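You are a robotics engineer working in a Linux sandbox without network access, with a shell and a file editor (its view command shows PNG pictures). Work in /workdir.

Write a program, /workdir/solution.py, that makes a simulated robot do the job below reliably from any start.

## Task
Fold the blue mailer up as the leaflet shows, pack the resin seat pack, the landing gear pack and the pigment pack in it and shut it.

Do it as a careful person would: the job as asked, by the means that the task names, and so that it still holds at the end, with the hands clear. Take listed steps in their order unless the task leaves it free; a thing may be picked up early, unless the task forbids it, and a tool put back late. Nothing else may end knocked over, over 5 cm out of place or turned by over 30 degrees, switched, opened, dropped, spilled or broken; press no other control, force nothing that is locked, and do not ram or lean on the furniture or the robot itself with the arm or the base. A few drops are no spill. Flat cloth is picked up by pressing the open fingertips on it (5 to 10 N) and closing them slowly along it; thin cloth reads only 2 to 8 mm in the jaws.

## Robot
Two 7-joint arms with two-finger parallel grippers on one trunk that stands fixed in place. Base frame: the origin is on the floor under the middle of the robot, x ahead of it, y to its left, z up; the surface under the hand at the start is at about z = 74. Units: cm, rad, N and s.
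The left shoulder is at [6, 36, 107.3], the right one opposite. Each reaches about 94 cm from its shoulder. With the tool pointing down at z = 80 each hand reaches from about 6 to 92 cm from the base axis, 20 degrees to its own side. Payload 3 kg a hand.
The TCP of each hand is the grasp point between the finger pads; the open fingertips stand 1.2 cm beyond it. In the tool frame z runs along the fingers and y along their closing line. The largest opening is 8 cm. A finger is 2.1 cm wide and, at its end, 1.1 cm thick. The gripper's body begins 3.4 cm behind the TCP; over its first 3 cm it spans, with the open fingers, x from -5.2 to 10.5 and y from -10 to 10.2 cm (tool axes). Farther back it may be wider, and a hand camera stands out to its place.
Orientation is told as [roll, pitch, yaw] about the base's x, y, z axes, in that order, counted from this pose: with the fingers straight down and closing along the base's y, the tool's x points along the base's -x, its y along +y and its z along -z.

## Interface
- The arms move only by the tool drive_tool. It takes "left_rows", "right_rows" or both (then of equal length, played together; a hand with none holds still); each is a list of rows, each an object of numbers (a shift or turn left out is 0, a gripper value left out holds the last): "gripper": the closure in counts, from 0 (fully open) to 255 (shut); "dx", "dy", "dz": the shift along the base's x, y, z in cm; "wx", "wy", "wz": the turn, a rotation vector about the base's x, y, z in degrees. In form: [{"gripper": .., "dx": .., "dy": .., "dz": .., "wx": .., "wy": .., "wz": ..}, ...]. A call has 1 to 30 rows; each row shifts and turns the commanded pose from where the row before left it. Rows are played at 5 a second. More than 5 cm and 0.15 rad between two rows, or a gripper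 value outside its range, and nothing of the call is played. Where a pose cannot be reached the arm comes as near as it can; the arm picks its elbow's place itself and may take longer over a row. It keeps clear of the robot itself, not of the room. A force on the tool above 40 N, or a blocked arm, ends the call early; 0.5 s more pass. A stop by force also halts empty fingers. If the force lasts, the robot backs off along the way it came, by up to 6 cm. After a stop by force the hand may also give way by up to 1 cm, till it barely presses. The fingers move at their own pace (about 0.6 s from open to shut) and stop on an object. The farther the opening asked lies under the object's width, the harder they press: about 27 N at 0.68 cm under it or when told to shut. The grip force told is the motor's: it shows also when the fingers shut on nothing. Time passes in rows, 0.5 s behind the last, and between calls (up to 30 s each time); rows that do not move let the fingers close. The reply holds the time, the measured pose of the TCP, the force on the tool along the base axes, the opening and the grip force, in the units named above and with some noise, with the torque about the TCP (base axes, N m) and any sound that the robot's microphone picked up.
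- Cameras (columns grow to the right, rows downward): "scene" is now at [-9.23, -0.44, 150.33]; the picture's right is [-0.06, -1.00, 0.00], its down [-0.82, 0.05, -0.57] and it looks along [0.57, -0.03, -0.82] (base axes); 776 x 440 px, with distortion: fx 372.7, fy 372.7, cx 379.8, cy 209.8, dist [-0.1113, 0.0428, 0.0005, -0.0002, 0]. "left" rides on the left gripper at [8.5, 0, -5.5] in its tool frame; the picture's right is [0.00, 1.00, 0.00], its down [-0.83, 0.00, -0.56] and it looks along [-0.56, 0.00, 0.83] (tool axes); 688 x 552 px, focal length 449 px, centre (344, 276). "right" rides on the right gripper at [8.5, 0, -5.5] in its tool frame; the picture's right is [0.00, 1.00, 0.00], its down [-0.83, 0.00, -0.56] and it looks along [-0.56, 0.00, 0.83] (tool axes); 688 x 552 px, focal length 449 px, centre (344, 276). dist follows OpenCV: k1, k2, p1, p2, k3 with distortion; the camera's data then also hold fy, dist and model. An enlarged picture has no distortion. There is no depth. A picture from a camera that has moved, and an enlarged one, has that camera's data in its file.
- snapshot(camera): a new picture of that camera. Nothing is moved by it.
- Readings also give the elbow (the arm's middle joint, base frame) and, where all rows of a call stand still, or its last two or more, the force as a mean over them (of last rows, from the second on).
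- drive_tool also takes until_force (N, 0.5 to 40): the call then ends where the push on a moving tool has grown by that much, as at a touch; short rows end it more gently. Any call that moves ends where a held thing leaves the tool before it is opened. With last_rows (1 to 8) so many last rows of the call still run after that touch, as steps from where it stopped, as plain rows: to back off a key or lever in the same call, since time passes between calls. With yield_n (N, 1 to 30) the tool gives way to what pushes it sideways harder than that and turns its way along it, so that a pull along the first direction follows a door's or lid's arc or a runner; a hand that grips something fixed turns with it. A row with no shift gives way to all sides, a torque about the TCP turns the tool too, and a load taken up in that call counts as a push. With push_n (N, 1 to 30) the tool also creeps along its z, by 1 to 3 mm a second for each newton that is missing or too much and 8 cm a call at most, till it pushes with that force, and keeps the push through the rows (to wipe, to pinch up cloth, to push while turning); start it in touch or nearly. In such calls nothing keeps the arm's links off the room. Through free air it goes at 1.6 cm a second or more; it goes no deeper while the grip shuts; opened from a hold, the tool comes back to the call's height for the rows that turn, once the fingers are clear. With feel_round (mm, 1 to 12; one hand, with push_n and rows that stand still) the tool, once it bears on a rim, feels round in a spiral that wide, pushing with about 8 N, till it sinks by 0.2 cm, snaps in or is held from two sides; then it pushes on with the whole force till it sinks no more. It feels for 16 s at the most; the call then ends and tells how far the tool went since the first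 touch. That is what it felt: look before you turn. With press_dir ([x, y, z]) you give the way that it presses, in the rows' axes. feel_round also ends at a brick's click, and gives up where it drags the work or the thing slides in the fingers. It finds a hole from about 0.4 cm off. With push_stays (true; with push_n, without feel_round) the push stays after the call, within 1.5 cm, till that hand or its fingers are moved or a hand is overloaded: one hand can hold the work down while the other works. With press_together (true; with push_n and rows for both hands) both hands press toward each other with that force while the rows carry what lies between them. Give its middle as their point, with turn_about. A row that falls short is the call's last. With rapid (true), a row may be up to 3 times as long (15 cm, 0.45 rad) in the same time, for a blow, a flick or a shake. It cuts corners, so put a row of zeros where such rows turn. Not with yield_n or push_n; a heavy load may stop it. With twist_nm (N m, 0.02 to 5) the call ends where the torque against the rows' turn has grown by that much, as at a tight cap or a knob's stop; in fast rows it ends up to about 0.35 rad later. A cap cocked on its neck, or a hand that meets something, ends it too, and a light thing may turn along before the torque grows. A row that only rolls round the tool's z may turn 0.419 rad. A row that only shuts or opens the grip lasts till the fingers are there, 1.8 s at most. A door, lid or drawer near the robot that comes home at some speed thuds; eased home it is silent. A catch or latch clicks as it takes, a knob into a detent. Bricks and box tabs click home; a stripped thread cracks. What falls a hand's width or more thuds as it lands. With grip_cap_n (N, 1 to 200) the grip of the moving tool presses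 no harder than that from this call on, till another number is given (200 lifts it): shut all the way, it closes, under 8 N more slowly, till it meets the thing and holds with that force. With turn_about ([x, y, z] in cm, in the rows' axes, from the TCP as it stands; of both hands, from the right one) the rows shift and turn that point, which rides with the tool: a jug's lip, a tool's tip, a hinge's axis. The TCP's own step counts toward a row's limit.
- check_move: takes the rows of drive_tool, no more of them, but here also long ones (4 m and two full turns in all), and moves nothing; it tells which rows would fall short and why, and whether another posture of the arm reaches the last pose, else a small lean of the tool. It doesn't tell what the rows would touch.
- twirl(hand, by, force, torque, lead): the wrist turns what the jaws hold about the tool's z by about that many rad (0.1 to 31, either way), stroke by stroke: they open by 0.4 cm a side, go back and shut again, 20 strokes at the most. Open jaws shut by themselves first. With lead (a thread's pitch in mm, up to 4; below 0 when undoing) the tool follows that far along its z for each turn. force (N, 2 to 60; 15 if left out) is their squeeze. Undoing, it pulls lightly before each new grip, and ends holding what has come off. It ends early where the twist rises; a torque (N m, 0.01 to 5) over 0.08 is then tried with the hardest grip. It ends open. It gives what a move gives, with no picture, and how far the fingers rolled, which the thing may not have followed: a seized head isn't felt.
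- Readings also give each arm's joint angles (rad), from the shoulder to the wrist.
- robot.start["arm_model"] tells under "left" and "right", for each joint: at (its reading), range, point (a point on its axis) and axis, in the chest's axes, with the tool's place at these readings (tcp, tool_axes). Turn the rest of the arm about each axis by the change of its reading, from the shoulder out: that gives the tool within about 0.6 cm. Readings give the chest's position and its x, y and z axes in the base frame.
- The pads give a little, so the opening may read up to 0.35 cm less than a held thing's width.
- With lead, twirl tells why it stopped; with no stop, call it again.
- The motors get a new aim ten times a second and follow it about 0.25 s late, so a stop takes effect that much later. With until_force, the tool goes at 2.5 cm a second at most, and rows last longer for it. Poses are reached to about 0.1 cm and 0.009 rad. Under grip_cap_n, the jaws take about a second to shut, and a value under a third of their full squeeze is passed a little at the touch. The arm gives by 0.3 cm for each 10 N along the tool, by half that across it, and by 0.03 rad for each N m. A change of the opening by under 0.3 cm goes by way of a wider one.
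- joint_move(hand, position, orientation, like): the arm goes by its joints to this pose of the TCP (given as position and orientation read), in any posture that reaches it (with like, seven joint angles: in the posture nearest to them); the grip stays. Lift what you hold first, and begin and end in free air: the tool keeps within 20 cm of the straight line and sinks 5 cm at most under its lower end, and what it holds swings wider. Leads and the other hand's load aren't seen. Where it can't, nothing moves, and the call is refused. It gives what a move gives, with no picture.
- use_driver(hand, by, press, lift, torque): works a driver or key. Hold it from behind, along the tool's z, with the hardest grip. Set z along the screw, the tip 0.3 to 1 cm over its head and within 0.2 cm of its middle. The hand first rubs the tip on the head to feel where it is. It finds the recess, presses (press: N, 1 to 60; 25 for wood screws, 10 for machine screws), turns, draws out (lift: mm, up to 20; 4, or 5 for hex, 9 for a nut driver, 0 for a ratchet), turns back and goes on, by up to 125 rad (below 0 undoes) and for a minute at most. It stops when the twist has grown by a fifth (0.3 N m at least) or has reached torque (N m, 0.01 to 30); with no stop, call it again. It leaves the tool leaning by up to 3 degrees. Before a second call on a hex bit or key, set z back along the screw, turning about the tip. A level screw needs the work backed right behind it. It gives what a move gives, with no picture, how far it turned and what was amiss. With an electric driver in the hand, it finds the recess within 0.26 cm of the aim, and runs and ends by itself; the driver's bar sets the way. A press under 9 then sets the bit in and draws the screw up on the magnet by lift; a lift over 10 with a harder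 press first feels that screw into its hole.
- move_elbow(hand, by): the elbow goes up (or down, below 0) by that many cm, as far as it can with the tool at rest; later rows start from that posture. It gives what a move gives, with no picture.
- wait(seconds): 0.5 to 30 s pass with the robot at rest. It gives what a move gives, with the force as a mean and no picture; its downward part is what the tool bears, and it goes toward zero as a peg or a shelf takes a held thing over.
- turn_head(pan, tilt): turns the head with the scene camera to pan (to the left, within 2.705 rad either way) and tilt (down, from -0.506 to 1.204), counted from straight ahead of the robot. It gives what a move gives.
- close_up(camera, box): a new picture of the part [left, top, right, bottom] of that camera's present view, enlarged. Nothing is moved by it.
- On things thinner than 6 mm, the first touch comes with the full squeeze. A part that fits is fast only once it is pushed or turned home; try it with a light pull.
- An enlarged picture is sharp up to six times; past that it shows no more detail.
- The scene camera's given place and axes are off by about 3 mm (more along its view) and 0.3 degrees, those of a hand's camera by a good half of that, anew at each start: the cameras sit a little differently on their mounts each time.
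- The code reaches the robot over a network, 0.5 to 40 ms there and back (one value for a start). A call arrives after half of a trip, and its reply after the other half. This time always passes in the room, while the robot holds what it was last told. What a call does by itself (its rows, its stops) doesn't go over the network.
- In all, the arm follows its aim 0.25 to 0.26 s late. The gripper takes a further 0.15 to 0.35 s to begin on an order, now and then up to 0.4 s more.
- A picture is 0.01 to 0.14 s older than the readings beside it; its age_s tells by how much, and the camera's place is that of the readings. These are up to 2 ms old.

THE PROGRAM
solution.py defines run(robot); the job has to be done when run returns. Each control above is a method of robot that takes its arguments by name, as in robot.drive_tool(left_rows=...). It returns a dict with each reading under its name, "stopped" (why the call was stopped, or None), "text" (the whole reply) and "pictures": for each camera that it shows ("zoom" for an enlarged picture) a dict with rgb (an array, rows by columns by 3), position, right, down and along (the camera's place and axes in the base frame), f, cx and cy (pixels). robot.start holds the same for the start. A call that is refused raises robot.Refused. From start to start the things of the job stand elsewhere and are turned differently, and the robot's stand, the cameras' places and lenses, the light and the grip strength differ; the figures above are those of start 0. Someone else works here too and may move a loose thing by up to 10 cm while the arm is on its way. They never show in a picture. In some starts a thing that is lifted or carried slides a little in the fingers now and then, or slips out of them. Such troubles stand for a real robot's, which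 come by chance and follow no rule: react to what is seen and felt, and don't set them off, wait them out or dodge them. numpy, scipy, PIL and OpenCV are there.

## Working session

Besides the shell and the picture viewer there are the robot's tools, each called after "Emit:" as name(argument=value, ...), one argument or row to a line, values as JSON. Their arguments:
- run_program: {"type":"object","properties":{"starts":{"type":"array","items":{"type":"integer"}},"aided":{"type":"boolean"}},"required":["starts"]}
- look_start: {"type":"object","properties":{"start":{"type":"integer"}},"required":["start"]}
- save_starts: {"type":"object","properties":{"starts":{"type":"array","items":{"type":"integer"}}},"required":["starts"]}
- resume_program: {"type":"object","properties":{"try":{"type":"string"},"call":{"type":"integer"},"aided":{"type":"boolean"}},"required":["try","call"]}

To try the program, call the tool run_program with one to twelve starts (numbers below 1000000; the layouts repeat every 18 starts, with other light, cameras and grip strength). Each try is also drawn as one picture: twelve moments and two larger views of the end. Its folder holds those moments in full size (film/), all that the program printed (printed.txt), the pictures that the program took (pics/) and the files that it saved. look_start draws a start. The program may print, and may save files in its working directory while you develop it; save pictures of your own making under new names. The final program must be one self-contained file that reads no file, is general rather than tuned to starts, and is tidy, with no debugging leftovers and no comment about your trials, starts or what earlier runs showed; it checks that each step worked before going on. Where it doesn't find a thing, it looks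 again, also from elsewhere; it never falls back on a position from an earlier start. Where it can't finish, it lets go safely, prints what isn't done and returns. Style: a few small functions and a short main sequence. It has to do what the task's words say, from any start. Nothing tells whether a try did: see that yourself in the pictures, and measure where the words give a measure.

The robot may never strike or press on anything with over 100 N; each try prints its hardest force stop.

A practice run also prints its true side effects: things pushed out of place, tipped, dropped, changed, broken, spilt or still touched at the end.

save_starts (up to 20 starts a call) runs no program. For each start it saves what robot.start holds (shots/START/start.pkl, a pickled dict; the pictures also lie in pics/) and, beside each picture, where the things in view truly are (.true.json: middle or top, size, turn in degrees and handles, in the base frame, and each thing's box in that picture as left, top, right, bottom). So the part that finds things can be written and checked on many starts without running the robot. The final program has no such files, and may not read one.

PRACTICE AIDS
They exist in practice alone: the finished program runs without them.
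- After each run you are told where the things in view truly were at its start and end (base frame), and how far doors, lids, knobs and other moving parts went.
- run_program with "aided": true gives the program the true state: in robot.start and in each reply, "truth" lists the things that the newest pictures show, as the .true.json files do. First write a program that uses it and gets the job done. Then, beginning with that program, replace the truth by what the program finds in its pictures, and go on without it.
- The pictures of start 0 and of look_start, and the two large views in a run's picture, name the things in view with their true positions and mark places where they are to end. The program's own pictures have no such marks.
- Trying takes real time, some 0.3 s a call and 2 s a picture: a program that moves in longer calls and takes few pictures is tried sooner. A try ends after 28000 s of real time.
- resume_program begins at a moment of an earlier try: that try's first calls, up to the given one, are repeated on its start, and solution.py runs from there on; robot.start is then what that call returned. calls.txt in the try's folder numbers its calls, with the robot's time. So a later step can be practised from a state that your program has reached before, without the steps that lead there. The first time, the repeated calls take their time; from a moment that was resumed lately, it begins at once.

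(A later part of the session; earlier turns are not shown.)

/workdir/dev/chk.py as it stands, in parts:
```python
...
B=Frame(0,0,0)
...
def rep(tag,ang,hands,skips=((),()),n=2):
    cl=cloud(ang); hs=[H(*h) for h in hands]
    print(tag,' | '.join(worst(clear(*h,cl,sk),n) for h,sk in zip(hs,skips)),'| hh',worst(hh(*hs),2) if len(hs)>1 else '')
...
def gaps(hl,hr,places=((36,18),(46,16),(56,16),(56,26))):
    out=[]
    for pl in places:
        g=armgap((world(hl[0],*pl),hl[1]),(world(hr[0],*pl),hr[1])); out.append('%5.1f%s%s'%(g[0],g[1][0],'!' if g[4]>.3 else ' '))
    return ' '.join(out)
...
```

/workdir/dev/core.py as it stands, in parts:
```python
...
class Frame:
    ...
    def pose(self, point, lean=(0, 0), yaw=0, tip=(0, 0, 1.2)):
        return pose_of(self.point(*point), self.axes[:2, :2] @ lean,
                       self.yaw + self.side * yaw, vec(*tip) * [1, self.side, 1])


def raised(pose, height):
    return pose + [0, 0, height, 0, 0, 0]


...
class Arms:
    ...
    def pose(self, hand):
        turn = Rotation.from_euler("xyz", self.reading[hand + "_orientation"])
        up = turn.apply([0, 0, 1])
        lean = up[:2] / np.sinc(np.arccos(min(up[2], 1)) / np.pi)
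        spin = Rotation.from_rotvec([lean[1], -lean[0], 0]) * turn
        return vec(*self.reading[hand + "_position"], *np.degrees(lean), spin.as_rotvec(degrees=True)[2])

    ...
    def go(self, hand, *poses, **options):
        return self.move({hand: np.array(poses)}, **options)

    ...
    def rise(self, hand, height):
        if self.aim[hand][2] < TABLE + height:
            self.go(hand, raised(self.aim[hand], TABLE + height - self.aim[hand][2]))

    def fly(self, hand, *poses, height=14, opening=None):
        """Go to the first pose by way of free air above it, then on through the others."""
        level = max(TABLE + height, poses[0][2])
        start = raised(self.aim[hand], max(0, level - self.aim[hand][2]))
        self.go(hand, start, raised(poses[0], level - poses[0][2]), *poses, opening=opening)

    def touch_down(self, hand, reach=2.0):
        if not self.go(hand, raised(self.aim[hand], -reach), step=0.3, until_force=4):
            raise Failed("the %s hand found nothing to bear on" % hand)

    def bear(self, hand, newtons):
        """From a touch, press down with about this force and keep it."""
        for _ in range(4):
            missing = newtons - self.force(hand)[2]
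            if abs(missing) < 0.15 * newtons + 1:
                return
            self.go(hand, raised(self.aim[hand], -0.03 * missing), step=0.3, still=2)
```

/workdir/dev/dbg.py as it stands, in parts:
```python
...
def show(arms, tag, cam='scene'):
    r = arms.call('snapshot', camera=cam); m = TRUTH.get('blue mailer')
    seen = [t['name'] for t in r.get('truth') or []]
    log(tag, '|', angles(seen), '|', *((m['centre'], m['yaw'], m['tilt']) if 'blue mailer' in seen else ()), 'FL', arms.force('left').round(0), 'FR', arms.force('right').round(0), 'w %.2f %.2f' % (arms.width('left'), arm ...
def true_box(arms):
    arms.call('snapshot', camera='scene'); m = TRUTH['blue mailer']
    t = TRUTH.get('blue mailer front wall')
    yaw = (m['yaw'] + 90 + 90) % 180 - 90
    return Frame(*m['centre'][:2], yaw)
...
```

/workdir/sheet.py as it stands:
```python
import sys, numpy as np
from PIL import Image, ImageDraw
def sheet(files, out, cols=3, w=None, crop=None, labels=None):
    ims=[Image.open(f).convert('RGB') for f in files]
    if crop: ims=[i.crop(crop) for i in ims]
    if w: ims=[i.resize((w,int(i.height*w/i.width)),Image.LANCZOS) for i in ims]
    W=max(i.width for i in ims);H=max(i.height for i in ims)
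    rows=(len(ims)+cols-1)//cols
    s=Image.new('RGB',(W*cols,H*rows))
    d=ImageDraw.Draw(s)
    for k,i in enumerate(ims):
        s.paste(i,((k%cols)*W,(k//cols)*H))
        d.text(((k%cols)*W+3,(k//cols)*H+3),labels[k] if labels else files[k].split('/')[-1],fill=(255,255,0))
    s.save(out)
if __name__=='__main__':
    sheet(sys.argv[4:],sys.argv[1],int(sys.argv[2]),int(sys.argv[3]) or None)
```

```bash
cd /workdir; cat dev/dbg.py; cat dev/m1.py; cat dev/m2.py; cat dev/geo.py; cat dev/chk.py; cat dev/mk.sh
```

```text
LOG = open('log.txt', 'w')
np.set_printoptions(precision=2, suppress=True, linewidth=200)
TRUTH = {}
NCALL = [0]
_call = Arms.call
def _counted(self, name, **k):
    NCALL[0] += 1
    r = _call(self, name, **k)
    for t in r.get('truth') or []: TRUTH[t['name']] = t
    return r
Arms.call = _counted
def log(*a): print(NCALL[0], *a, file=LOG, flush=True)
SHORT = {'front wall':'F','back wall':'B','lid':'lid','outer wall':'o','wall top':'t','inner wall':'i','front ear':'fe','back ear':'be','lid wing':'w'}
def angles(names=None):
    out = []
    for k, t in TRUTH.items():
        if 'now' in t and (names is None or k in names) and abs(t['now']) > 1.5:
            k = k.replace('blue mailer ', ''); s = ''
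            for p in ('left ', 'right '):
                if k.startswith(p): s = p[0].upper(); k = k[len(p):]
            out.append('%s%s=%d' % (s, SHORT.get(k, k), round(t['now'])))
    return ' '.join(sorted(out))
def show(arms, tag, cam='scene'):
    r = arms.call('snapshot', camera=cam); m = TRUTH.get('blue mailer')
    seen = [t['name'] for t in r.get('truth') or []]
    log(tag, '|', angles(seen), '|', *((m['centre'], m['yaw'], m['tilt']) if 'blue mailer' in seen else ()), 'FL', arms.force('left').round(0), 'FR', arms.force('right').round(0), 'w %.2f %.2f' % (arms.width('left'), arms.width('right')))
def true_box(arms):
    arms.call('snapshot', camera='scene'); m = TRUTH['blue mailer']
    t = TRUTH.get('blue mailer front wall')
    yaw = (m['yaw'] + 90 + 90) % 180 - 90
    return Frame(*m['centre'][:2], yaw)
def guarded(fn, robot):
    arms = Arms(robot)
    try: fn(arms)
    except Failed as e:
        log('FAILED', e); log(arms.reading['text'][:1500].split('time:')[0], arms.reading['left_joint angles'], arms.reading['right_joint angles'], arms.pose('left'), arms.pose('right'), arms.force('left'), arms.force('right'))
def run(robot): guarded(main, robot)
def main(arms):
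    edge = 39.3
    box = true_box(arms)
    e = edge - box.origin[0]
    def rock(a, z=0.3): return box.pose((e, -2, z), lean=(-a, 0), yaw=90, tip=(0, -e - 5.35, 1.2))
    arms.fly('right', rock(0, 1.5), opening=8); arms.touch_down('right'); arms.bear('right', 20); show(arms, 'held')
    z = arms.aim['right'][2] - 1.2 - TABLE; log(z)
    arms.go('right', rock(0, z + .3), rock(5, z + .3), step=1); show(arms, 'rock5')
    arms.go('right', rock(10, z + .3), step=1); show(arms, 'rock10')
    log(TRUTH.get('blue mailer back wall'))
    def lid(a, y=6.3, r=17.3, back=0): 
        a = np.radians(a)
        return box.pose((5.15 + r * np.cos(a), y, .15 + r * np.sin(a)), lean=(0, 40), yaw=90, tip=(.9, 0, 1.2))
    arms.fly('left', lid(9, 10.5), opening=0); arms.go('left', lid(9), step=1); show(arms, 'under')
    arms.go('right', rock(0, z + .3), rock(0, z), step=1); show(arms, 'flat')
    last = 9
    for a in (20, 45, 70, 85):
        arms.go('left', *[lid(b) for b in np.linspace(last, a, 6)[1:]], step=1.5); show(arms, 'lid%d' % a); last = a
    arms.go('left', *[lid(b) for b in np.linspace(last, 30, 6)[1:]], lid(30, 12), step=2); show(arms, 'done')
def main(arms):
    edge = 39.3
    arms.rise('right', 12); arms.go('right', pose_of((42, -5, 90), yaw=90))
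    box = true_box(arms)
    arms.fly('left', box.pose((2, 4.8, 1.8), lean=(12, 0)), opening=5, height=18); arms.touch_down('left'); arms.bear('left', 27); show(arms, 'held')
    def front(a):
        t=np.radians(a); y=np.interp(a,[50,110],[-3.5,-8]); ly=np.interp(a,[50,110],[0,-10])
        r,d=(5.8,1.4) if a<55 else (4.4,0)
        return box.pose((-5.15-r*np.cos(t)-.15*np.sin(t),y,.15+r*np.sin(t)-.15*np.cos(t)),lean=(-35,ly),yaw=90,tip=(0,4,1.2-d))
    arms.fly('right', front(0) + [-2, 0, -.5, 0, 0, 0], opening=8, height=12); arms.go('right', raised(front(0), -.5), step=1); show(arms, 'under')
    last = 0
    for a in (15, 40, 90, 130, 145, 155, 70, 165, 70):
        arms.go('right', *[front(b) for b in np.linspace(last, a, 2 + int(abs(a - last) / 10))[1:]], step=.8, still=2); show(arms, 'front%d' % a); last = a
    arms.go('right', front(50)); arms.rise('right', 16)
    arms.rise('left', 16); show(arms, 'free')
import numpy as np, cv2
from scipy.spatial import ConvexHull
from lib import A,RX,RY,RZ,rot,unit,DOWN,frame
def mir(p): return [(x,-y) for x,y in p]
def sym(p): return p+mir(p)[::-1]
EAR=[(5.4,9.45),(5.4,13.7),(5.8,14.1),(9.1,14.1),(10.6,11.6),(10.72,9.45)]
WING=[(11.2,8.7),(11.25,9.2),(11.65,10.2),(12.2,11.0),(13.1,11.9),(14.2,12.8),(15.3,13.55),(18.4,13.55),(20.1,8.7)]
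PAN={'base':(None,None,None,sym([(-5.15,9.8),(5.15,9.8)])),
 'front':('base',A(-5.15,0,.15),A(0,1,0),sym([(-10.95,9.5),(-5.15,9.5)])),
 'back':('base',A(5.15,0,.15),A(0,-1,0),sym([(5.15,9.5),(10.95,9.5)])),
 'lid':('back',A(10.95,0,.15),A(0,-1,0),sym([(10.95,8.75),(20.85,8.75)])),
 'flap':('lid',A(20.85,0,.15),A(0,-1,0),sym([(20.85,8.3),(24,8.3),(25.3,7.7),(26,6.2)]))}
for s,n in ((1,'L'),(-1,'R')):
    m=lambda p:[(x,s*y) for x,y in p]; ax=A(s,0,0)
    PAN['fear'+n]=('front',A(0,s*9.45,.15),ax,m([(-x,y) for x,y in EAR]))
    PAN['bear'+n]=('back',A(0,s*9.45,.15),ax,m(EAR))
    PAN['wing'+n]=('lid',A(0,s*8.7,.15),ax,m(WING))
    PAN['outer'+n]=('base',A(0,s*9.8,.15),ax,m([(-5.3,9.8),(5.3,9.8),(5.3,15.65),(-5.3,15.65)]))
    PAN['top'+n]=('outer'+n,A(0,s*15.65,.15),ax,m([(-4.85,15.65),(4.85,15.65),(4.85,16.35),(-4.85,16.35)]))
    PAN['inner'+n]=('top'+n,A(0,s*16.35,.15),ax,m([(-4.85,16.35),(4.85,16.35),(4.55,21.8),(.9,21.8),(.8,22.1),(-.8,22.1),(-.9,21.8),(-4.55,21.8)]))
def sample(poly,h=.45):
    p=np.array(poly,np.float32); out=[]
    for a,b in zip(p,np.roll(p,-1,0)):
        n=int(np.linalg.norm(b-a)/.3)+1; out+=[a+(b-a)*k/n for k in range(n)]
    for x in np.arange(p[:,0].min(),p[:,0].max(),h*1.5):
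        for y in np.arange(p[:,1].min(),p[:,1].max(),h*1.5):
            if cv2.pointPolygonTest(p,(float(x),float(y)),False)>0: out.append((x,y))
    o=np.array(out,float); return np.c_[o,np.full(len(o),.15)]
PTS={k:sample(v[3]) for k,v in PAN.items()}
def xf(name,ang):
    par,piv,ax,_=PAN[name]
    if par is None: return np.eye(3),np.zeros(3)
    R,t=xf(par,ang); r=rot(ax,ang.get(name,0)); return R@r,R@(piv-r@piv)+t
def on(name,ang,x,y,z=0.0):
    R,t=xf(name,ang); return R@A(x,y,z)+t
def cloud(ang):
    out={}
    for k in PAN: R,t=xf(k,ang); out[k]=PTS[k]@R.T+t
    return out
def box(x,y,z): return np.array([(a,b,c) for a in x for b in y for c in z],float)
def ring(r,z,c=(0,0)): return np.array([(c[0]+r*np.cos(a),c[1]+r*np.sin(a),z) for a in np.arange(12)*np.pi/6])
_cam=box((-1.4,1.4),(-1.4,1.4),(-1.4,1.4))@RY(-34).T+A(9.0,0,-6.4)
FIX={'body':np.vstack([box((-1.9,1.9),(-9.6,9.7),(-3.4,)),box((-2.1,2.1),(-10.1,10.3),(-4.4,)),box((-2.1,2.1),(-9.5,9.5),(-11,)),ring(3.2,-9.3),ring(3.2,-10.5)]),
 'block':box((-5.2,-2.7),(-2.2,2.2),(-8.1,-4.4)),'cam':_cam,
 'stalk':np.vstack([box((2.8,),(-.5,.5),(-9.8,-8.8)),box((8.3,),(-.5,.5),(-7.9,-6.9))]),
 'link7':np.vstack([ring(4.5,-10.6),ring(4.5,-17),ring(2.3,-10.6,(4.6,4.6)),ring(2.3,-13.5,(4.6,4.6))]),
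 'link6':np.vstack([ring(4.8,-16),ring(4.8,-29)])}
class Part:
    def __init__(s,v):
        h=ConvexHull(v); s.v=v[h.vertices]; s.eq=np.unique(h.equations.round(5),axis=0); s.tri=v[h.simplices]
        e={tuple(sorted((a,b))) for t in h.simplices for a,b in zip(t,np.roll(t,1))}
        s.pts=np.vstack([np.linspace(v[a],v[b],int(np.linalg.norm(v[a]-v[b])/1.0)+2) for a,b in e])
        s.pts=np.unique((s.pts/.25).round()*.25,axis=0) if len(s.pts)>200 else s.pts
    def d(s,P): return (P@s.eq[:,:3].T+s.eq[:,3]).max(1)
FIXP={k:Part(v) for k,v in FIX.items()}
_F={}
def parts(w):
    w=round(w,1)
    if w not in _F:
        f=np.vstack([box((-.87,.87),(0,1.1),(1.2,)),box((-1.05,1.05),(0,2.55),(-3.4,-2.2))])+A(0,w/2,0)
        _F[w]=dict(FIXP,fp=Part(f),fm=Part(f*A(1,-1,1)))
    return _F[w]
def clear(p,R,w,cl,skip=()):
    """{(part,panel):distance}"""
    out={}
    for k,P in cl.items():
        Q=(P-p)@R
        for n,part in parts(w).items():
            if (n,k) in skip or (n in('fp','fm') and ('f',k) in skip): continue
            out[n,k]=part.d(Q).min()-.15
    for n,part in parts(w).items():
        if n in('fp','fm') and ('f','table') in skip or ('all','table') in skip: continue
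        out[n,'table']=(part.v@R[2]+p[2]).min()
    return out
def hh(h1,h2):
    out={}
    for a,b in ((h1,h2),(h2,h1)):
        for n,pa in parts(a[2]).items():
            Q=(pa.pts@a[1].T+a[0]-b[0])@b[1]
            for m,pb in parts(b[2]).items():
                k=(n,m) if a is h1 else (m,n); out[k]=min(out.get(k,99),pb.d(Q).min())
    return out
def worst(d,n=3): return ' '.join('%s/%s %.1f'%(k[0],k[1],v) for k,v in sorted(d.items(),key=lambda x:x[1])[:n])
def draw(ang,hands,az=200,el=30,size=420,scale=9,c=A(0,0,6)):
    f=-A(np.cos(np.radians(az))*np.cos(np.radians(el)),np.sin(np.radians(az))*np.cos(np.radians(el)),np.sin(np.radians(el)))
    r=unit(np.cross(f,[0,0,1])); d=np.cross(f,r); V=np.array([r,d,f])
    im=np.full((size,size,3),225,np.uint8); zb=np.full((size,size),1e9); yy,xx=np.mgrid[:size,:size]
    def face(P,col,edge=False):
        Q=(P-c)@V.T; uv=Q[:,:2]*scale+size/2
        n=np.cross(Q[1]-Q[0],Q[-1]-Q[0]); 
        if np.linalg.norm(n)<1e-9: return
        n=unit(n)
        if abs(n[2])<.01: return
        m=np.zeros((size,size),np.uint8); cv2.fillPoly(m,[uv.round().astype(np.int32)],1)
        if edge: cv2.polylines(m,[uv.round().astype(np.int32)],True,2)
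        ii=np.nonzero(m); z=Q[0,2]-(n[0]*((ii[1]-size/2)/scale-Q[0,0])+n[1]*((ii[0]-size/2)/scale-Q[0,1]))/n[2]
        z=np.clip(z,Q[:,2].min(),Q[:,2].max()); k=z<zb[ii]; jj=(ii[0][k],ii[1][k]); zb[jj]=z[k]
        im[jj]=np.where((m[jj]==2)[:,None],0,np.array(col)*(.55+.45*abs(n@unit([.3,.5,.8]))))
    for k in PAN:
        R,t=xf(k,ang); face(np.c_[PAN[k][3],np.full(len(PAN[k][3]),.15)]@R.T+t,(80,140,240),True)
    for i,(p,R,w) in enumerate(hands):
        for n,pa in parts(w).items():
            for t in pa.tri: face(t@R.T+p,(90,90,90) if n in('cam','block','stalk','fp','fm') else [(255,220,200),(200,255,210)][i])
    return im
def hand(az,tilt,spin):
    """tool axes: body leans by tilt toward azimuth az; spin: where the camera lies, about the vertical before leaning"""
    return rot([-np.sin(np.radians(az)),np.cos(np.radians(az)),0],tilt)@RZ(spin+180)@DOWN
from geo import *
import core
from core import Frame, axes, vec
B=Frame(0,0,0)
def H(pose,w): return (pose[:3]-[0,0,74],axes(pose),w)
def rep(tag,ang,hands,skips=((),()),n=2):
    cl=cloud(ang); hs=[H(*h) for h in hands]
    print(tag,' | '.join(worst(clear(*h,cl,sk),n) for h,sk in zip(hs,skips)),'| hh',worst(hh(*hs),2) if len(hs)>1 else '')
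def pic(items,views=((200,30),(270,0)),size=300,scale=7):
    from PIL import Image
    Image.fromarray(np.vstack([np.hstack([draw(a,[H(*h) for h in hs],az,el,size,scale) for a,hs in items]) for az,el in views])).save('/workdir/pics/s.png')
from kin import Arm
ARM={h:Arm(h) for h in ('left','right')}
def solve(h,pose,q=None):
    a=ARM[h]; q=a.at if q is None else q
    p0,R0,_,_=a.fk(q)
    from scipy.spatial.transform import Rotation as Rot
    return a.ik(pose[:3],axes(pose),q,60,0.02)
def balls(h,q):
    a=ARM[h]; p,R,P,Z=a.fk(q)
    W=P[5]+Z[5]*np.linalg.lstsq(np.c_[Z[5],-Z[4]],P[4]-P[5],rcond=None)[0][0]
    f=Z[4]*np.sign(Z[4]@(W-P[3])); s=Z[5]*SG
    out=[]
    def cap(a,b,r1,r2):
        n=int(np.linalg.norm(b-a)/2)+2; out.extend(np.c_[np.linspace(a,b,n),np.linspace(r1,r2,n)])
    cap(W-s*.5,W+s*8,5.8,6.3); cap(W+s*8.5-f*2,W+s*6-f*15,5.4,3.8); cap(W+s*6-f*15,W-f*24,3.2,6); cap(W-f*24,W-f*38,6,6.5)
    cap(p-R[:,2]*16,p-R[:,2]*25,4.8,4.8); cap(p-R[:,2]*21,W,4.8,4.8)
    return np.array(out)
def armgap(hl,hr,ql=None,qr=None):
    (pl,wl),(pr,wr)=hl,hr
    ql,el=solve('left',pl,ql); qr,er=solve('right',pr,qr)
    bl,br=balls('left',ql),balls('right',qr)
    d={'arm-arm':(np.linalg.norm(bl[:,None,:3]-br[None,:,:3],axis=2)-bl[:,3,None]-br[None,:,3]).min()}
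    for n,b,(po,w) in (('Larm-Rhand',bl,hr),('Rarm-Lhand',br,hl)):
        P=np.vstack([pa.pts for k,pa in parts(w).items() if k!='link6'])@axes(po).T+po[:3]
        d[n]=(np.linalg.norm(b[:,None,:3]-P[None],axis=2)-b[:,3,None]).min()
    k=min(d,key=d.get); return d[k],k,ql,qr,max(el,er)
_p,_R,_P,_Z=ARM['left'].fk(ARM['left'].at); SG=-np.sign(_Z[5][1])
def world(pose,edge,y,yaw=0):
    f=Frame(edge,y,yaw); return vec(*f.point(*(pose[:3]-[0,0,74])),*(f.axes[:2,:2]@pose[3:5]),pose[5]+yaw)
def gaps(hl,hr,places=((36,18),(46,16),(56,16),(56,26))):
    out=[]
    for pl in places:
        g=armgap((world(hl[0],*pl),hl[1]),(world(hr[0],*pl),hr[1])); out.append('%5.1f%s%s'%(g[0],g[1][0],'!' if g[4]>.3 else ' '))
    return ' '.join(out)
def armpic(cases,place=(46,16),views=((180,35),(270,0)),size=330,scale=4.2):
    from PIL import Image
    rows=[]
    for az,el in views:
        row=[]
        for ang,hl,hr in cases:
            g=armgap((world(hl[0],*place),hl[1]),(world(hr[0],*place),hr[1])); c=A(-5,0,20)
            im=draw(ang,[H(*hl),H(*hr)],az,el,size,scale,c)
            f=-A(np.cos(np.radians(az))*np.cos(np.radians(el)),np.sin(np.radians(az))*np.cos(np.radians(el)),np.sin(np.radians(el))); r=unit(np.cross(f,[0,0,1])); d=np.cross(f,r)
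            for h,q,col in (('left',g[2],(220,60,0)),('right',g[3],(0,140,0))):
                for b in balls(h,q):
                    v=b[:3]-A(*place,74)-c; cv2.circle(im,(int(v@r*scale+size/2),int(v@d*scale+size/2)),int(b[3]*scale),col,1)
            cv2.putText(im,'%.1f %s'%g[:2],(4,12),0,.4,(0,0,0)); row.append(im)
        rows.append(np.hstack(row))
    Image.fromarray(np.vstack(rows)).save('/workdir/pics/s.png')
#!/bin/bash
cd /workdir; cat "$@" > solution.py; python3 -m py_compile solution.py
```

```bash
cd /workdir; sed -i 's/s=Z\[5\]\*SG$/s=Z[5]*SG*(1 if h=="left" else -1)/' dev/chk.py; grep -n "SG" dev/chk.py; ls runs; cat dev/s.py; cat dev/kin.py; cat runs/016*/log.txt; tail -3 runs/016*/calls.txt | cut -c1-200
```

```text
22:    f=Z[4]*np.sign(Z[4]@(W-P[3])); s=Z[5]*SG*(1 if h=="left" else -1)
38:_p,_R,_P,_Z=ARM['left'].fk(ARM['left'].at); SG=-np.sign(_Z[5][1])
002_start0
003_start13
004_start13
005_start13
006_start13
007_start13
008_start13
009_start13
010_start13
011_start13
012_start13
013_start13
014_start13
015_start13
016_start13
017_start13
018_start13
019_start13
020_start13
021_start13
022_start13
# contact sheet of the last run's pictures: s.py camera crop(l,t,r,b) cols width [first last]
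import sys,glob; sys.path.insert(0,'/workdir')
from sheet import sheet
d=sorted(glob.glob('/workdir/runs/*'))[-1]
a=sys.argv[1:]; f=sorted(glob.glob(d+'/pics/*_%s.png'%a[0]))
f=[x for x in f if '/000_' not in x]
if len(a)>4: f=eval('f[%s]'%a[4])
sheet(f,'/workdir/pics/s.png',int(a[2]),int(a[3]),eval(a[1]))
import numpy as np, pickle
from scipy.spatial.transform import Rotation as Rot
_S=pickle.load(open('/workdir/shots/0/start.pkl','rb'))
def skew(a): return np.array([[0,-a[2],a[1]],[a[2],0,-a[0]],[-a[1],a[0],0]])
class Arm:
    def __init__(s,hand,start=_S):
        m=start['arm_model'][hand]; o=np.array(start['chest position'])
        s.at=np.array(m['at']); s.lo,s.hi=np.array(m['range']).T
        s.pt=np.array(m['point'])+o; ax=np.array(m['axis']); s.ax=ax/np.linalg.norm(ax,axis=1)[:,None]
        s.tcp=np.array(m['tcp'])+o; s.R=np.array(m['tool_axes']).T
        s.K=[skew(a) for a in s.ax]; s.K2=[k@k for k in s.K]; s.hand=hand
    def fk(s,q):
        R=np.eye(3); t=np.zeros(3); P=[];Z=[];T=[]
        for i in range(7):
            P.append(R@s.pt[i]+t); Z.append(R@s.ax[i]); d=q[i]-s.at[i]
            r=np.eye(3)+np.sin(d)*s.K[i]+(1-np.cos(d))*s.K2[i]
            t=R@(s.pt[i]-r@s.pt[i])+t; R=R@r; T.append((R,t))
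        return R@s.tcp+t,R@s.R,np.array(P),np.array(Z)
    def ik(s,p,R,q,iters=60,center=0.15):
        q=np.array(q,float); mid=(s.lo+s.hi)/2; half=(s.hi-s.lo)/2
        for it in range(iters):
            p0,R0,P,Z=s.fk(q)
            e=np.r_[(p-p0)/20,Rot.from_matrix(R@R0.T).as_rotvec()]
            J=np.vstack([np.cross(Z,p0-P).T/20,Z.T])
            n=np.linalg.norm(e); e=e*min(1,.4/max(n,1e-9))
            Ji=J.T@np.linalg.inv(J@J.T+1e-3*np.eye(6))
            u=(q-mid)/half
            dq=Ji@e+(np.eye(7)-Ji@J)@(-center*u**5*(it<iters-8))
            q=np.clip(q+dq,s.lo,s.hi)
        p0,R0,_,_=s.fk(q)
        return q,np.linalg.norm(p-p0)+20*np.linalg.norm(Rot.from_matrix(R@R0.T).as_rotvec())
    def margin(s,q): return np.minimum(q-s.lo,s.hi-q)
    def best(s,p,R,n=6):
        rng=np.random.default_rng(0); out=[]
        for k in range(n):
            q,e=s.ik(p,R,s.at+(k>0)*rng.normal(0,1,7)*[.5,.3,.6,.2,1,.5,1.5])
            out.append((e if e>.3 else -s.margin(q).min(),q))
        return min(out,key=lambda x:x[0])
6 held | F=-2 | [45.6, 16.8, 74.2] -90.0 0 FL [1. 0. 0.] FR [-2. -6. 18.] w 0.01 7.99
6 -0.5759999999999934
8 rock5 | F=-8 | [45.7, 17.0, 74.3] -90.0 1 FL [ 0.  0. -0.] FR [1. 0. 5.] w 0.01 8.00
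10 rock10 | F=-8 | [45.6, 17.0, 74.9] -90.0 6 FL [0. 0. 2.] FR [-1. -0.  7.] w 0.01 8.00
10 {'name': 'blue mailer back wall', 'centre': [53.6, 17.0, 75.7], 'moves': 'turns', 'axis': [0.0, -1.0, 0.0], 'pivot': [50.7, 17.0, 75.4], 'now': -0.0, 'shut_open': [90.0, 0.0]}
13 under | F=-7 | [45.3, 16.3, 74.9] -94.0 6 FL [2. 2. 1.] FR [-3. -1.  6.] w 0.01 8.00
15 flat | B=7 lid=5 | [45.4, 16.3, 74.2] -94.0 0 FL [ 3.  2. -0.] FR [-7. -4. 17.] w 0.01 7.91
17 lid20 | B=15 lid=11 | [45.4, 16.3, 74.2] -94.0 0 FL [ 2.  1. -1.] FR [-6. -4. 15.] w 0.01 7.91
19 lid45 | B=42 F=-2 lid=11 | [45.6, 16.2, 74.2] -95.0 0 FL [ 0.  2. -3.] FR [-3. -3. 15.] w 0.01 7.95
21 lid70 | B=71 F=-2 lid=9 | [45.8, 16.1, 74.2] -97.0 0 FL [ 2.  4. -4.] FR [ 2. -6. 15.] w 0.01 8.03
23 lid85 | B=86 F=-3 lid=9 | [45.8, 16.1, 74.4] -97.0 1 FL [ 3.  6. -4.] FR [-2. -8. 19.] w 0.01 8.03
25 done | B=34 F=-2 | [45.8, 16.1, 74.2] -97.0 0 FL [ 0. -1.  0.] FR [ 2. -6. 16.] w 0.01 8.03
34 42.0 s snapshot
35 45.1 s drive_tool
36 45.2 s snapshot
```

View /workdir/start0/pics/000_scene.png

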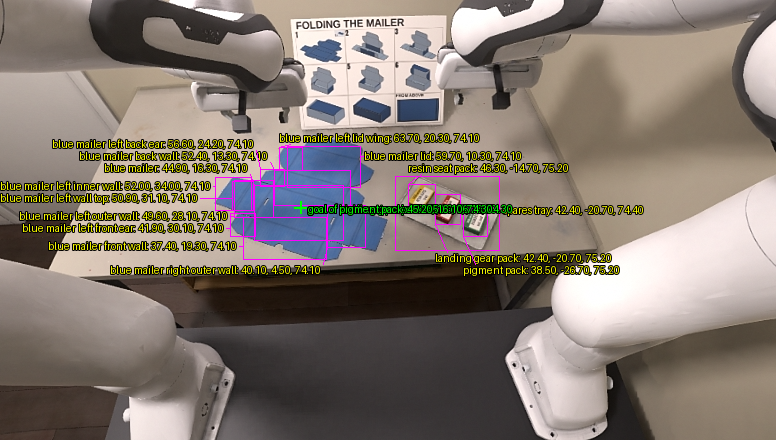

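```bash
cd /workdir; cat > dev/m2.py <<'E'
def main(arms):
    edge = 39.3
    arms.rise('right', 6)
    box = true_box(arms)
    def front(a):
        t=np.radians(a); y=np.interp(a,[50,110],[-5,-8]); ly=np.interp(a,[50,110],[0,-10])
        r,d=(5.8,1.4) if a<55 else (4.4,0)
        return box.pose((-5.15-r*np.cos(t)-.15*np.sin(t),y,.15+r*np.sin(t)-.15*np.cos(t)),lean=(-35,ly),yaw=90,tip=(0,4,1.2-d))
    arms.fly('right', front(0) + [-2, 0, -.5, 0, 0, 0], opening=8, height=7); arms.go('right', raised(front(0), -.5), step=1); show(arms, 'under')
    arms.fly('left', box.pose((2, 5.5, 1.8), lean=(12, 8)), opening=5, height=16); arms.touch_down('left'); arms.bear('left', 27); show(arms, 'held')
    last = 0
    for a in (15, 40, 90, 130, 145, 155, 70, 165, 70):
        arms.go('right', *[front(b) for b in np.linspace(last, a, 2 + int(abs(a - last) / 10))[1:]], step=.8, still=2); show(arms, 'front%d' % a); last = a
    arms.rise('left', 16); show(arms, 'free')
E
dev/mk.sh dev/core.py dev/dbg.py dev/m2.py
```

```text
(no output)
```

Emit:
resume_program(
  try="016_start13",
  call=36,
  aided=true,
)

```text
start 13: the program ran to its end; ended at 63 s after 15 calls; force stops 0; side effects: mailer is still touched; mailer front is still touched; picture: runs/023_start13/film.png
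truly, at the start (base frame, cm): blue mailer middle [53.3, 16.5, 74.1], turned -83.0 degrees; resin seat pack middle [51.8, -32.4, 75.2], turned 169.0 degrees; blue mailer inside top [53.7, 16.5, 74.3], turned -83.0 degrees; landing gear pack middle [52.7, -25.3, 75.2], turned 172.0 degrees; pigment pack middle [53.7, -18.2, 75.2], turned 175.0 degrees; spares tray middle [52.7, -25.3, 74.4], turned 172.0 degrees; blue mailer left outer wall middle [51.7, 29.1, 74.1], turned to -0.0 degrees (shut 90.0, open 0.0); blue mailer front wall middle [45.4, 15.4, 74.1], turned to 0.0 degrees (shut 90.0, open 0.0); blue mailer left front ear middle [44.0, 27.1, 74.1], turned to -0.0 degrees (shut 90.0, open 0.0); blue mailer left wall top middle [51.3, 32.3, 74.1], turned to -0.0 degrees (shut 90.0, open 0.0); blue mailer left back ear middle [59.7, 29.1, 74.1], turned to 0.0 degrees (shut 90.0, open 0.0); blue mailer back wall middle [61.3, 17.5, 74.1], turned to -0.0 degrees (shut 90.0, open 0.0); blue mailer left inner wall middle [50.9, 35.5, 74.1], turned to -0.0 degrees (shut 90.0, open 0.0); blue mailer right inner wall middle [55.8, -2.5, 74.1], turned to -0.0 degrees (shut 90.0, open 0.0); blue mailer right front ear middle [47.0, 3.8, 74.1], turned to -0.0 degrees (shut 90.0, open 0.0); blue mailer right outer wall middle [55.0, 3.8, 74.1], turned to -0.0 degrees (shut 90.0, open 0.0)
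truly, at the end (base frame, cm): blue mailer middle [46.4, 15.8, 75.0], turned -93.0 degrees; blue mailer inside top [46.8, 15.8, 75.1], turned -93.0 degrees; landing gear pack middle [52.7, -25.3, 75.2], turned 172.0 degrees; pigment pack middle [53.7, -18.2, 75.2], turned 175.0 degrees; blue mailer front wall middle [38.4, 16.3, 75.8], turned to 12.5 degrees (shut 90.0, open 0.0); blue mailer right front ear middle [37.9, 4.6, 76.7], turned to 0.2 degrees (shut 90.0, open 0.0); blue mailer left outer wall middle [47.1, 28.5, 74.2], turned to 4.8 degrees (shut 90.0, open 0.0); blue mailer back wall middle [54.0, 15.5, 76.5], turned to 34.0 degrees (shut 90.0, open 0.0); blue mailer left back ear middle [54.4, 27.2, 75.5], turned to 1.8 degrees (shut 90.0, open 0.0); blue mailer left wall top middle [47.2, 31.8, 74.3], turned to -0.0 degrees (shut 90.0, open 0.0); blue mailer right outer wall middle [45.7, 3.2, 76.0], turned to 0.6 degrees (shut 90.0, open 0.0); blue mailer left front ear middle [39.2, 28.0, 74.9], turned to 1.4 degrees (shut 90.0, open 0.0); blue mailer left inner wall middle [47.4, 34.9, 74.3], turned to 0.0 degrees (shut 90.0, open 0.0); blue mailer left lid wing middle [61.2, 26.3, 79.9], turned to 0.0 degrees (shut 90.0, open 0.0); blue mailer lid middle [60.6, 15.5, 80.8], turned to 0.3 degrees (shut 90.0, open 0.0); blue mailer right back ear middle [53.2, 3.9, 77.3], turned to 0.0 degrees (shut 90.0, open 0.0)
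truly, parts that move: blue mailer left outer wall turns from 90 (shut) to 0 (open) degrees: -0 at the start, -0.1 to 4.8 on the way, 4.8 at the end; blue mailer front wall turns from 90 (shut) to 0 (open) degrees: 0 at the start, -1.7 to 12.5 on the way, 12.5 at the end; blue mailer left front ear turns from 90 (shut) to 0 (open) degrees: -0 at the start, -0 to 1.6 on the way, 1.4 at the end; blue mailer left wall top turns from 90 (shut) to 0 (open) degrees: -0 at the start, -0 to -0 on the way, -0 at the end; blue mailer left back ear turns from 90 (shut) to 0 (open) degrees: 0 at the start, 0 to 1.8 on the way, 1.8 at the end; blue mailer back wall turns from 90 (shut) to 0 (open) degrees: -0 at the start, -0 to 34.2 on the way, 34 at the end; blue mailer left inner wall turns from 90 (shut) to 0 (open) degrees: -0 at the start, -0 to -0 on the way, 0 at the end; blue mailer right inner wall turns from 90 (shut) to 0 (open) degrees: -0 at the start, -0 to 0.1 on the way, 0.1 at the end
```

```bash
cd /workdir; d=$(ls -d runs/*|tail -1); cat $d/log.txt; python3 dev/s.py scene "(200,90,500,300)" 4 380 1:
```

```text
5 under | B=34 | [45.6, 16.2, 74.2] -97.0 0 FL [-1.  0.  0.] FR [ 0. -1. -1.] w 0.01 7.98
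10 held | B=34 | [45.6, 16.2, 74.1] -97.0 0 FL [-5.  3. 23.] FR [0. 0. 1.] w 5.05 7.98
12 front15 | B=34 F=4 | [45.7, 16.1, 74.1] -97.0 0 FL [-3.  3. 22.] FR [-1. -0. -0.] w 5.05 7.98
14 front40 | B=34 F=12 Lbe=2 Lfe=2 Lo=5 | [46.3, 15.9, 75.0] -94.0 5 FL [-1.  2. 25.] FR [-4. -3. -3.] w 5.04 7.98
15 FAILED the right hand fell short of its pose [-3.6  2.4 -2.7  1.5  6.7  1.1]
15  [0.131, 0.45, 0.159, 2.4, 0.182, 0.475, -0.002] [1.11, 0.559, -0.075, 2.112, -1.194, 0.55, 0.654] [48.73 21.43 76.1  11.86  5.59 -6.54] [ 38.45  11.71  79.15 -34.05   4.39  84.07] [-0.5  0.8 23.9] [-4.5 -3.5 -3.1]
```

```bash
cd /workdir; sed -i "s/log(arms.reading\['text'\]\[:1500\].split('time:')\[0\], /log([l for l in arms.reading['text'].split('\\\\n') if not l.startswith(('left_','right_','time','chest','head','truth'))][:4], /" dev/dbg.py; grep -n "FAILED" dev/dbg.py; cd dev; cat > c1.py <<'E'
from chk import *
def front(a,yy=-8,lx=-35,ly=-10,w=8):
    t=np.radians(a)
    r,d=(5.8,1.4) if a<55 else (4.4,0)
    return B.pose((-5.15-r*np.cos(t)-.15*np.sin(t),yy,.15+r*np.sin(t)-.15*np.cos(t)),lean=(lx,ly),yaw=90,tip=(0,w/2,1.2-d))
for hl in (B.pose((2,4.8,.3),lean=(12,8)),B.pose((2,3,.3),lean=(15,20)),B.pose((2,3,.3),lean=(25,15)),B.pose((2.5,3,.3),lean=(20,22))):
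  print(hl)
  for a,yy,lx,ly in ((0,-5,-35,0),(54,-6,-35,-5),(90,-7,-35,-15),(130,-7,-30,-20),(160,-7,-20,-20)):
    hr=front(a,yy,lx,ly)
    rep('%d %s'%(a,gaps((hl,0),(hr,8))),{'back':34,'front':a},[(hl,0),(hr,8)],skips=({('f','base'),('f','table')},{('f','front')}|({('all','table')} if a<55 else set())))
E
python3 c1.py
```

```text
38:        log('FAILED', e); log([l for l in arms.reading['text'].split('\n') if not l.startswith(('left_','right_','time','chest','head','truth'))][:4], arms.reading['left_joint angles'], arms.reading['right_joint angles'], arms.pose('left'), arms.pose('right'), arms.force('left'), arms.force('right'))
[ 2.25  4.97 75.46 12.    8.    0.  ]
0   3.4L    3.1L    3.1L    3.3L  block/back 1.1 block/bearL 1.7 | fm/base 2.4 body/front 2.9 | hh body/body 2.8 cam/block 3.9
54  -0.4L    0.0L    0.3L   -0.4L  block/back 1.1 block/bearL 1.7 | fp/fearR 2.4 body/front 2.8 | hh body/fm 1.8 body/body 2.6
90   1.6L    2.8L    3.3L    1.9L  block/back 1.1 cam/front 1.5 | fp/fearR 1.0 body/fearR 2.6 | hh body/fm 2.1 body/body 3.8
130   3.1L    3.8L    4.1L    3.2L  block/back 1.1 block/bearL 1.7 | fp/fearR 1.1 fp/base 1.8 | hh body/fm 2.1 body/block 2.3
160   2.2a    3.3a    3.7a    2.4a  fm/front 0.9 fp/front 0.9 | fp/base 0.8 fp/table 1.1 | hh body/block 0.5 body/body 2.4
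[ 2.3   3.41 75.39 15.   20.    0.  ]
0   7.2L    6.4L    5.9L    6.5L  body/outerL 0.4 block/back 0.6 | fm/base 2.4 body/front 2.9 | hh body/body 3.1 cam/block 3.5
54   3.9L    3.0L    3.0L    3.1L  body/outerL 0.4 block/back 0.6 | fp/fearR 2.4 body/front 2.8 | hh body/fm 2.0 body/body 3.0
90   4.0L    4.3L    4.9L    4.2L  body/outerL 0.4 block/back 0.6 | fp/fearR 1.0 body/fearR 2.6 | hh body/fm 2.1 body/body 4.1
130   4.7L    5.5L    6.0L    5.3L  body/outerL 0.4 block/back 0.6 | fp/fearR 1.1 fp/base 1.8 | hh body/fm 2.1 body/block 2.5
160   4.3a    5.3a    5.7a    5.3a  body/outerL 0.4 block/back 0.6 | fp/base 0.8 fp/table 1.1 | hh body/block 0.4 body/fm 2.4
[ 2.5   3.3  75.35 25.   15.    0.  ]
0   8.0L    7.6L    7.4L    7.9L  block/back -0.2 block/lid 0.4 | fm/base 2.4 body/front 2.9 | hh body/body 4.3 cam/block 4.7
54   4.0L    3.9L    3.9L    3.9L  block/back -0.2 block/lid 0.4 | fp/fearR 2.4 body/front 2.8 | hh body/fm 2.9 body/body 4.5
90   3.8L    4.3L    4.7L    4.0L  block/back -0.2 block/lid 0.4 | fp/fearR 1.0 body/fearR 2.6 | hh body/fm 1.7 body/body 4.2
130   4.2L    5.1L    5.6L    4.6L  block/back -0.2 block/lid 0.4 | fp/fearR 1.1 fp/base 1.8 | hh body/fm 1.4 body/body 2.9
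160   3.9a    5.6a    5.8a    5.4a  block/back -0.2 block/lid 0.4 | fp/base 0.8 fp/table 1.1 | hh body/block 1.1 body/fm 1.5
[ 2.9   3.44 75.34 20.   22.    0.  ]
0   9.0L    8.5L    8.0L    8.5L  block/back -0.2 body/bearL -0.1 | fm/base 2.4 body/front 2.9 | hh body/body 4.1 cam/block 4.3
54   5.5L    5.1L    4.9L    5.1L  block/back -0.2 body/bearL -0.1 | fp/fearR 2.4 body/front 2.8 | hh body/fm 2.9 body/body 4.1
90   5.5L    5.7L    6.1L    5.6L  block/back -0.2 body/bearL -0.1 | fp/fearR 1.0 body/fearR 2.6 | hh body/fm 2.5 body/body 4.7
130   5.8L    6.5L    7.2L    6.4L  block/back -0.2 body/bearL -0.1 | fp/fearR 1.1 fp/base 1.8 | hh body/fm 2.3 body/body 3.2
160   5.7a    7.1a    7.3a    7.1a  block/back -0.2 body/bearL -0.1 | fp/base 0.8 fp/table 1.1 | hh body/block 0.7 body/fm 2.4
```

```bash
cd /workdir; cat > dev/m2.py <<'E'
def main(arms):
    edge = 39.3
    arms.rise('right', 6)
    box = true_box(arms)
    def front(a):
        t=np.radians(a); y=np.interp(a,[0,50,90],[-5,-6,-7]); ly=np.interp(a,[0,50,130],[0,-5,-20]); lx=np.interp(a,[90,130,160],[-35,-30,-20])
        r,d=(5.8,1.4) if a<55 else (4.4,0)
        return box.pose((-5.15-r*np.cos(t)-.15*np.sin(t),y,.15+r*np.sin(t)-.15*np.cos(t)),lean=(lx,ly),yaw=90,tip=(0,4,1.2-d))
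    arms.fly('right', front(0) + [-2, 0, -.5, 0, 0, 0], opening=8, height=7); arms.go('right', raised(front(0), -.5), step=1); show(arms, 'under')
    arms.fly('left', box.pose((2, 3, 1.8), lean=(20, 15)), opening=0, height=16); arms.touch_down('left'); arms.bear('left', 28); show(arms, 'held')
    last = 0
    for a in (15, 40, 90, 130, 145, 155, 70, 165, 70):
        arms.go('right', *[front(b) for b in np.linspace(last, a, 2 + int(abs(a - last) / 10))[1:]], step=.8, still=2); show(arms, 'front%d' % a); last = a
    arms.rise('left', 16); show(arms, 'free')
E
dev/mk.sh dev/core.py dev/dbg.py dev/m2.py
```

```text
(no output)
```

Emit:
resume_program(
  try="016_start13",
  call=36,
  aided=true,
)

```text
start 13: the program ran to its end; ended at 84 s after 30 calls; force stops 0; side effects: none; picture: runs/024_start13/film.png
truly, at the start (base frame, cm): blue mailer middle [53.3, 16.5, 74.1], turned -83.0 degrees; resin seat pack middle [51.8, -32.4, 75.2], turned 169.0 degrees; blue mailer inside top [53.7, 16.5, 74.3], turned -83.0 degrees; landing gear pack middle [52.7, -25.3, 75.2], turned 172.0 degrees; pigment pack middle [53.7, -18.2, 75.2], turned 175.0 degrees; spares tray middle [52.7, -25.3, 74.4], turned 172.0 degrees; blue mailer left outer wall middle [51.7, 29.1, 74.1], turned to -0.0 degrees (shut 90.0, open 0.0); blue mailer front wall middle [45.4, 15.4, 74.1], turned to 0.0 degrees (shut 90.0, open 0.0); blue mailer left front ear middle [44.0, 27.1, 74.1], turned to -0.0 degrees (shut 90.0, open 0.0); blue mailer left wall top middle [51.3, 32.3, 74.1], turned to -0.0 degrees (shut 90.0, open 0.0); blue mailer left back ear middle [59.7, 29.1, 74.1], turned to 0.0 degrees (shut 90.0, open 0.0); blue mailer back wall middle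 [61.3, 17.5, 74.1], turned to -0.0 degrees (shut 90.0, open 0.0); blue mailer left inner wall middle [50.9, 35.5, 74.1], turned to -0.0 degrees (shut 90.0, open 0.0); blue mailer right inner wall middle [55.8, -2.5, 74.1], turned to -0.0 degrees (shut 90.0, open 0.0); blue mailer right front ear middle [47.0, 3.8, 74.1], turned to -0.0 degrees (shut 90.0, open 0.0); blue mailer right outer wall middle [55.0, 3.8, 74.1], turned to -0.0 degrees (shut 90.0, open 0.0)
truly, at the end (base frame, cm): blue mailer middle [46.3, 15.6, 74.1], turned -90.0 degrees; resin seat pack middle [51.8, -32.4, 75.2], turned 169.0 degrees; blue mailer inside top [46.7, 15.6, 74.3], turned -90.0 degrees; landing gear pack middle [52.7, -25.3, 75.2], turned 172.0 degrees; pigment pack middle [53.7, -18.2, 75.2], turned 175.0 degrees; blue mailer front wall middle [40.5, 15.5, 77.0], turned to 78.1 degrees (shut 90.0, open 0.0); blue mailer right front ear middle [40.4, 3.8, 76.8], turned to -5.3 degrees (shut 90.0, open 0.0); blue mailer right outer wall middle [46.4, 2.8, 74.2], turned to 0.1 degrees (shut 90.0, open 0.0); blue mailer right back ear middle [53.9, 3.9, 75.6], turned to 0.0 degrees (shut 90.0, open 0.0); blue mailer back wall middle [53.9, 15.6, 75.7], turned to 31.2 degrees (shut 90.0, open 0.0); blue mailer lid middle [60.6, 15.7, 79.8], turned to 0.1 degrees (shut 90.0, open 0.0); blue mailer left lid wing middle [60.6, 26.5, 79.8], turned to 0.0 degrees (shut 90.0, open 0.0); blue mailer left back ear middle [53.7, 27.4, 75.5], turned to -1.3 degrees (shut 90.0, open 0.0); blue mailer left front ear middle [40.2, 27.3, 76.8], turned to -5.3 degrees (shut 90.0, open 0.0); blue mailer left outer wall middle [46.2, 28.3, 74.2], turned to 0.1 degrees (shut 90.0, open 0.0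); blue mailer tuck flap middle [67.0, 15.8, 83.7], turned to 0.8 degrees (shut 90.0, open 0.0)
truly, parts that move: blue mailer left outer wall turns from 90 (shut) to 0 (open) degrees: -0 at the start, -0.1 to 1.3 on the way, 0.1 at the end; blue mailer front wall turns from 90 (shut) to 0 (open) degrees: 0 at the start, -1.7 to 142.9 on the way, 78.1 at the end; blue mailer left front ear turns from 90 (shut) to 0 (open) degrees: -0 at the start, -16.8 to 0.2 on the way, -5.3 at the end; blue mailer left wall top turns from 90 (shut) to 0 (open) degrees: -0 at the start, -0 to -0 on the way, -0 at the end; blue mailer left back ear turns from 90 (shut) to 0 (open) degrees: 0 at the start, -3.2 to 0 on the way, -1.3 at the end; blue mailer back wall turns from 90 (shut) to 0 (open) degrees: -0 at the start, -0 to 34.2 on the way, 31.2 at the end; blue mailer left inner wall turns from 90 (shut) to 0 (open) degrees: -0 at the start, -0 to -0 on the way, 0 at the end; blue mailer right inner wall turns from 90 (shut) to 0 (open) degrees: -0 at the start, -0 to 0.1 on the way, 0.1 at the end
```

```bash
cd /workdir; d=$(ls -d runs/*|tail -1); cat $d/log.txt; python3 dev/s.py scene "(200,90,500,300)" 4 380 1:
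```

```text
5 under | B=34 | [45.7, 16.2, 74.2] -97.0 0 FL [-1.  0.  0.] FR [-0. -0. -0.] w 0.01 7.98
10 held | B=34 | [45.6, 16.1, 74.1] -97.0 0 FL [-4.  4. 24.] FR [-1. -1. -0.] w 0.01 7.98
12 front15 | B=34 F=4 | [45.7, 16.1, 74.1] -97.0 0 FL [-4.  4. 24.] FR [-2. -1. -1.] w 0.01 7.98
14 front40 | B=34 F=14 | [46.0, 15.9, 74.5] -95.0 4 FL [ 1.  0. 26.] FR [-7. -2. -3.] w 0.01 7.98
16 front90 | B=32 F=61 Lbe=-3 | [46.6, 15.5, 74.2] -90.0 0 FL [ 6. -3. 20.] FR [-4.  2. -1.] w 0.01 7.98
18 front130 | B=32 F=102 Lbe=-3 | [46.6, 15.5, 74.1] -90.0 0 FL [ 7. -3. 19.] FR [-5.  1.  3.] w 0.01 7.98
20 front145 | B=32 F=126 Lbe=-3 | [46.6, 15.5, 74.1] -90.0 0 FL [ 8. -2. 20.] FR [-4.  2.  7.] w 0.01 7.98
22 front155 | B=32 F=136 Lbe=-3 Lfe=-2 Rfe=-2 | [46.6, 15.5, 74.1] -90.0 0 FL [ 7. -3. 19.] FR [-4.  2. 12.] w 0.01 7.98
24 front70 | B=32 F=71 Lbe=-3 | [46.5, 15.5, 74.1] -90.0 0 FL [ 6. -3. 20.] FR [-0. -0. -0.] w 0.01 7.98
26 front165 | B=32 F=143 Lbe=-3 Lfe=-17 Rfe=-17 | [46.5, 15.5, 74.1] -90.0 0 FL [ 7. -1. 20.] FR [-6.  2. 26.] w 0.01 7.99
28 front70 | B=31 F=78 Lbe=-3 Lfe=-5 Rfe=-5 | [46.5, 15.5, 74.1] -90.0 0 FL [ 6. -2. 21.] FR [ 0. -0. -1.] w 0.01 8.00
30 free | B=31 F=78 Lfe=-5 Rfe=-5 | [46.3, 15.6, 74.1] -90.0 0 FL [-0.  0. -1.] FR [ 0. -0. -0.] w 0.01 8.00
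```

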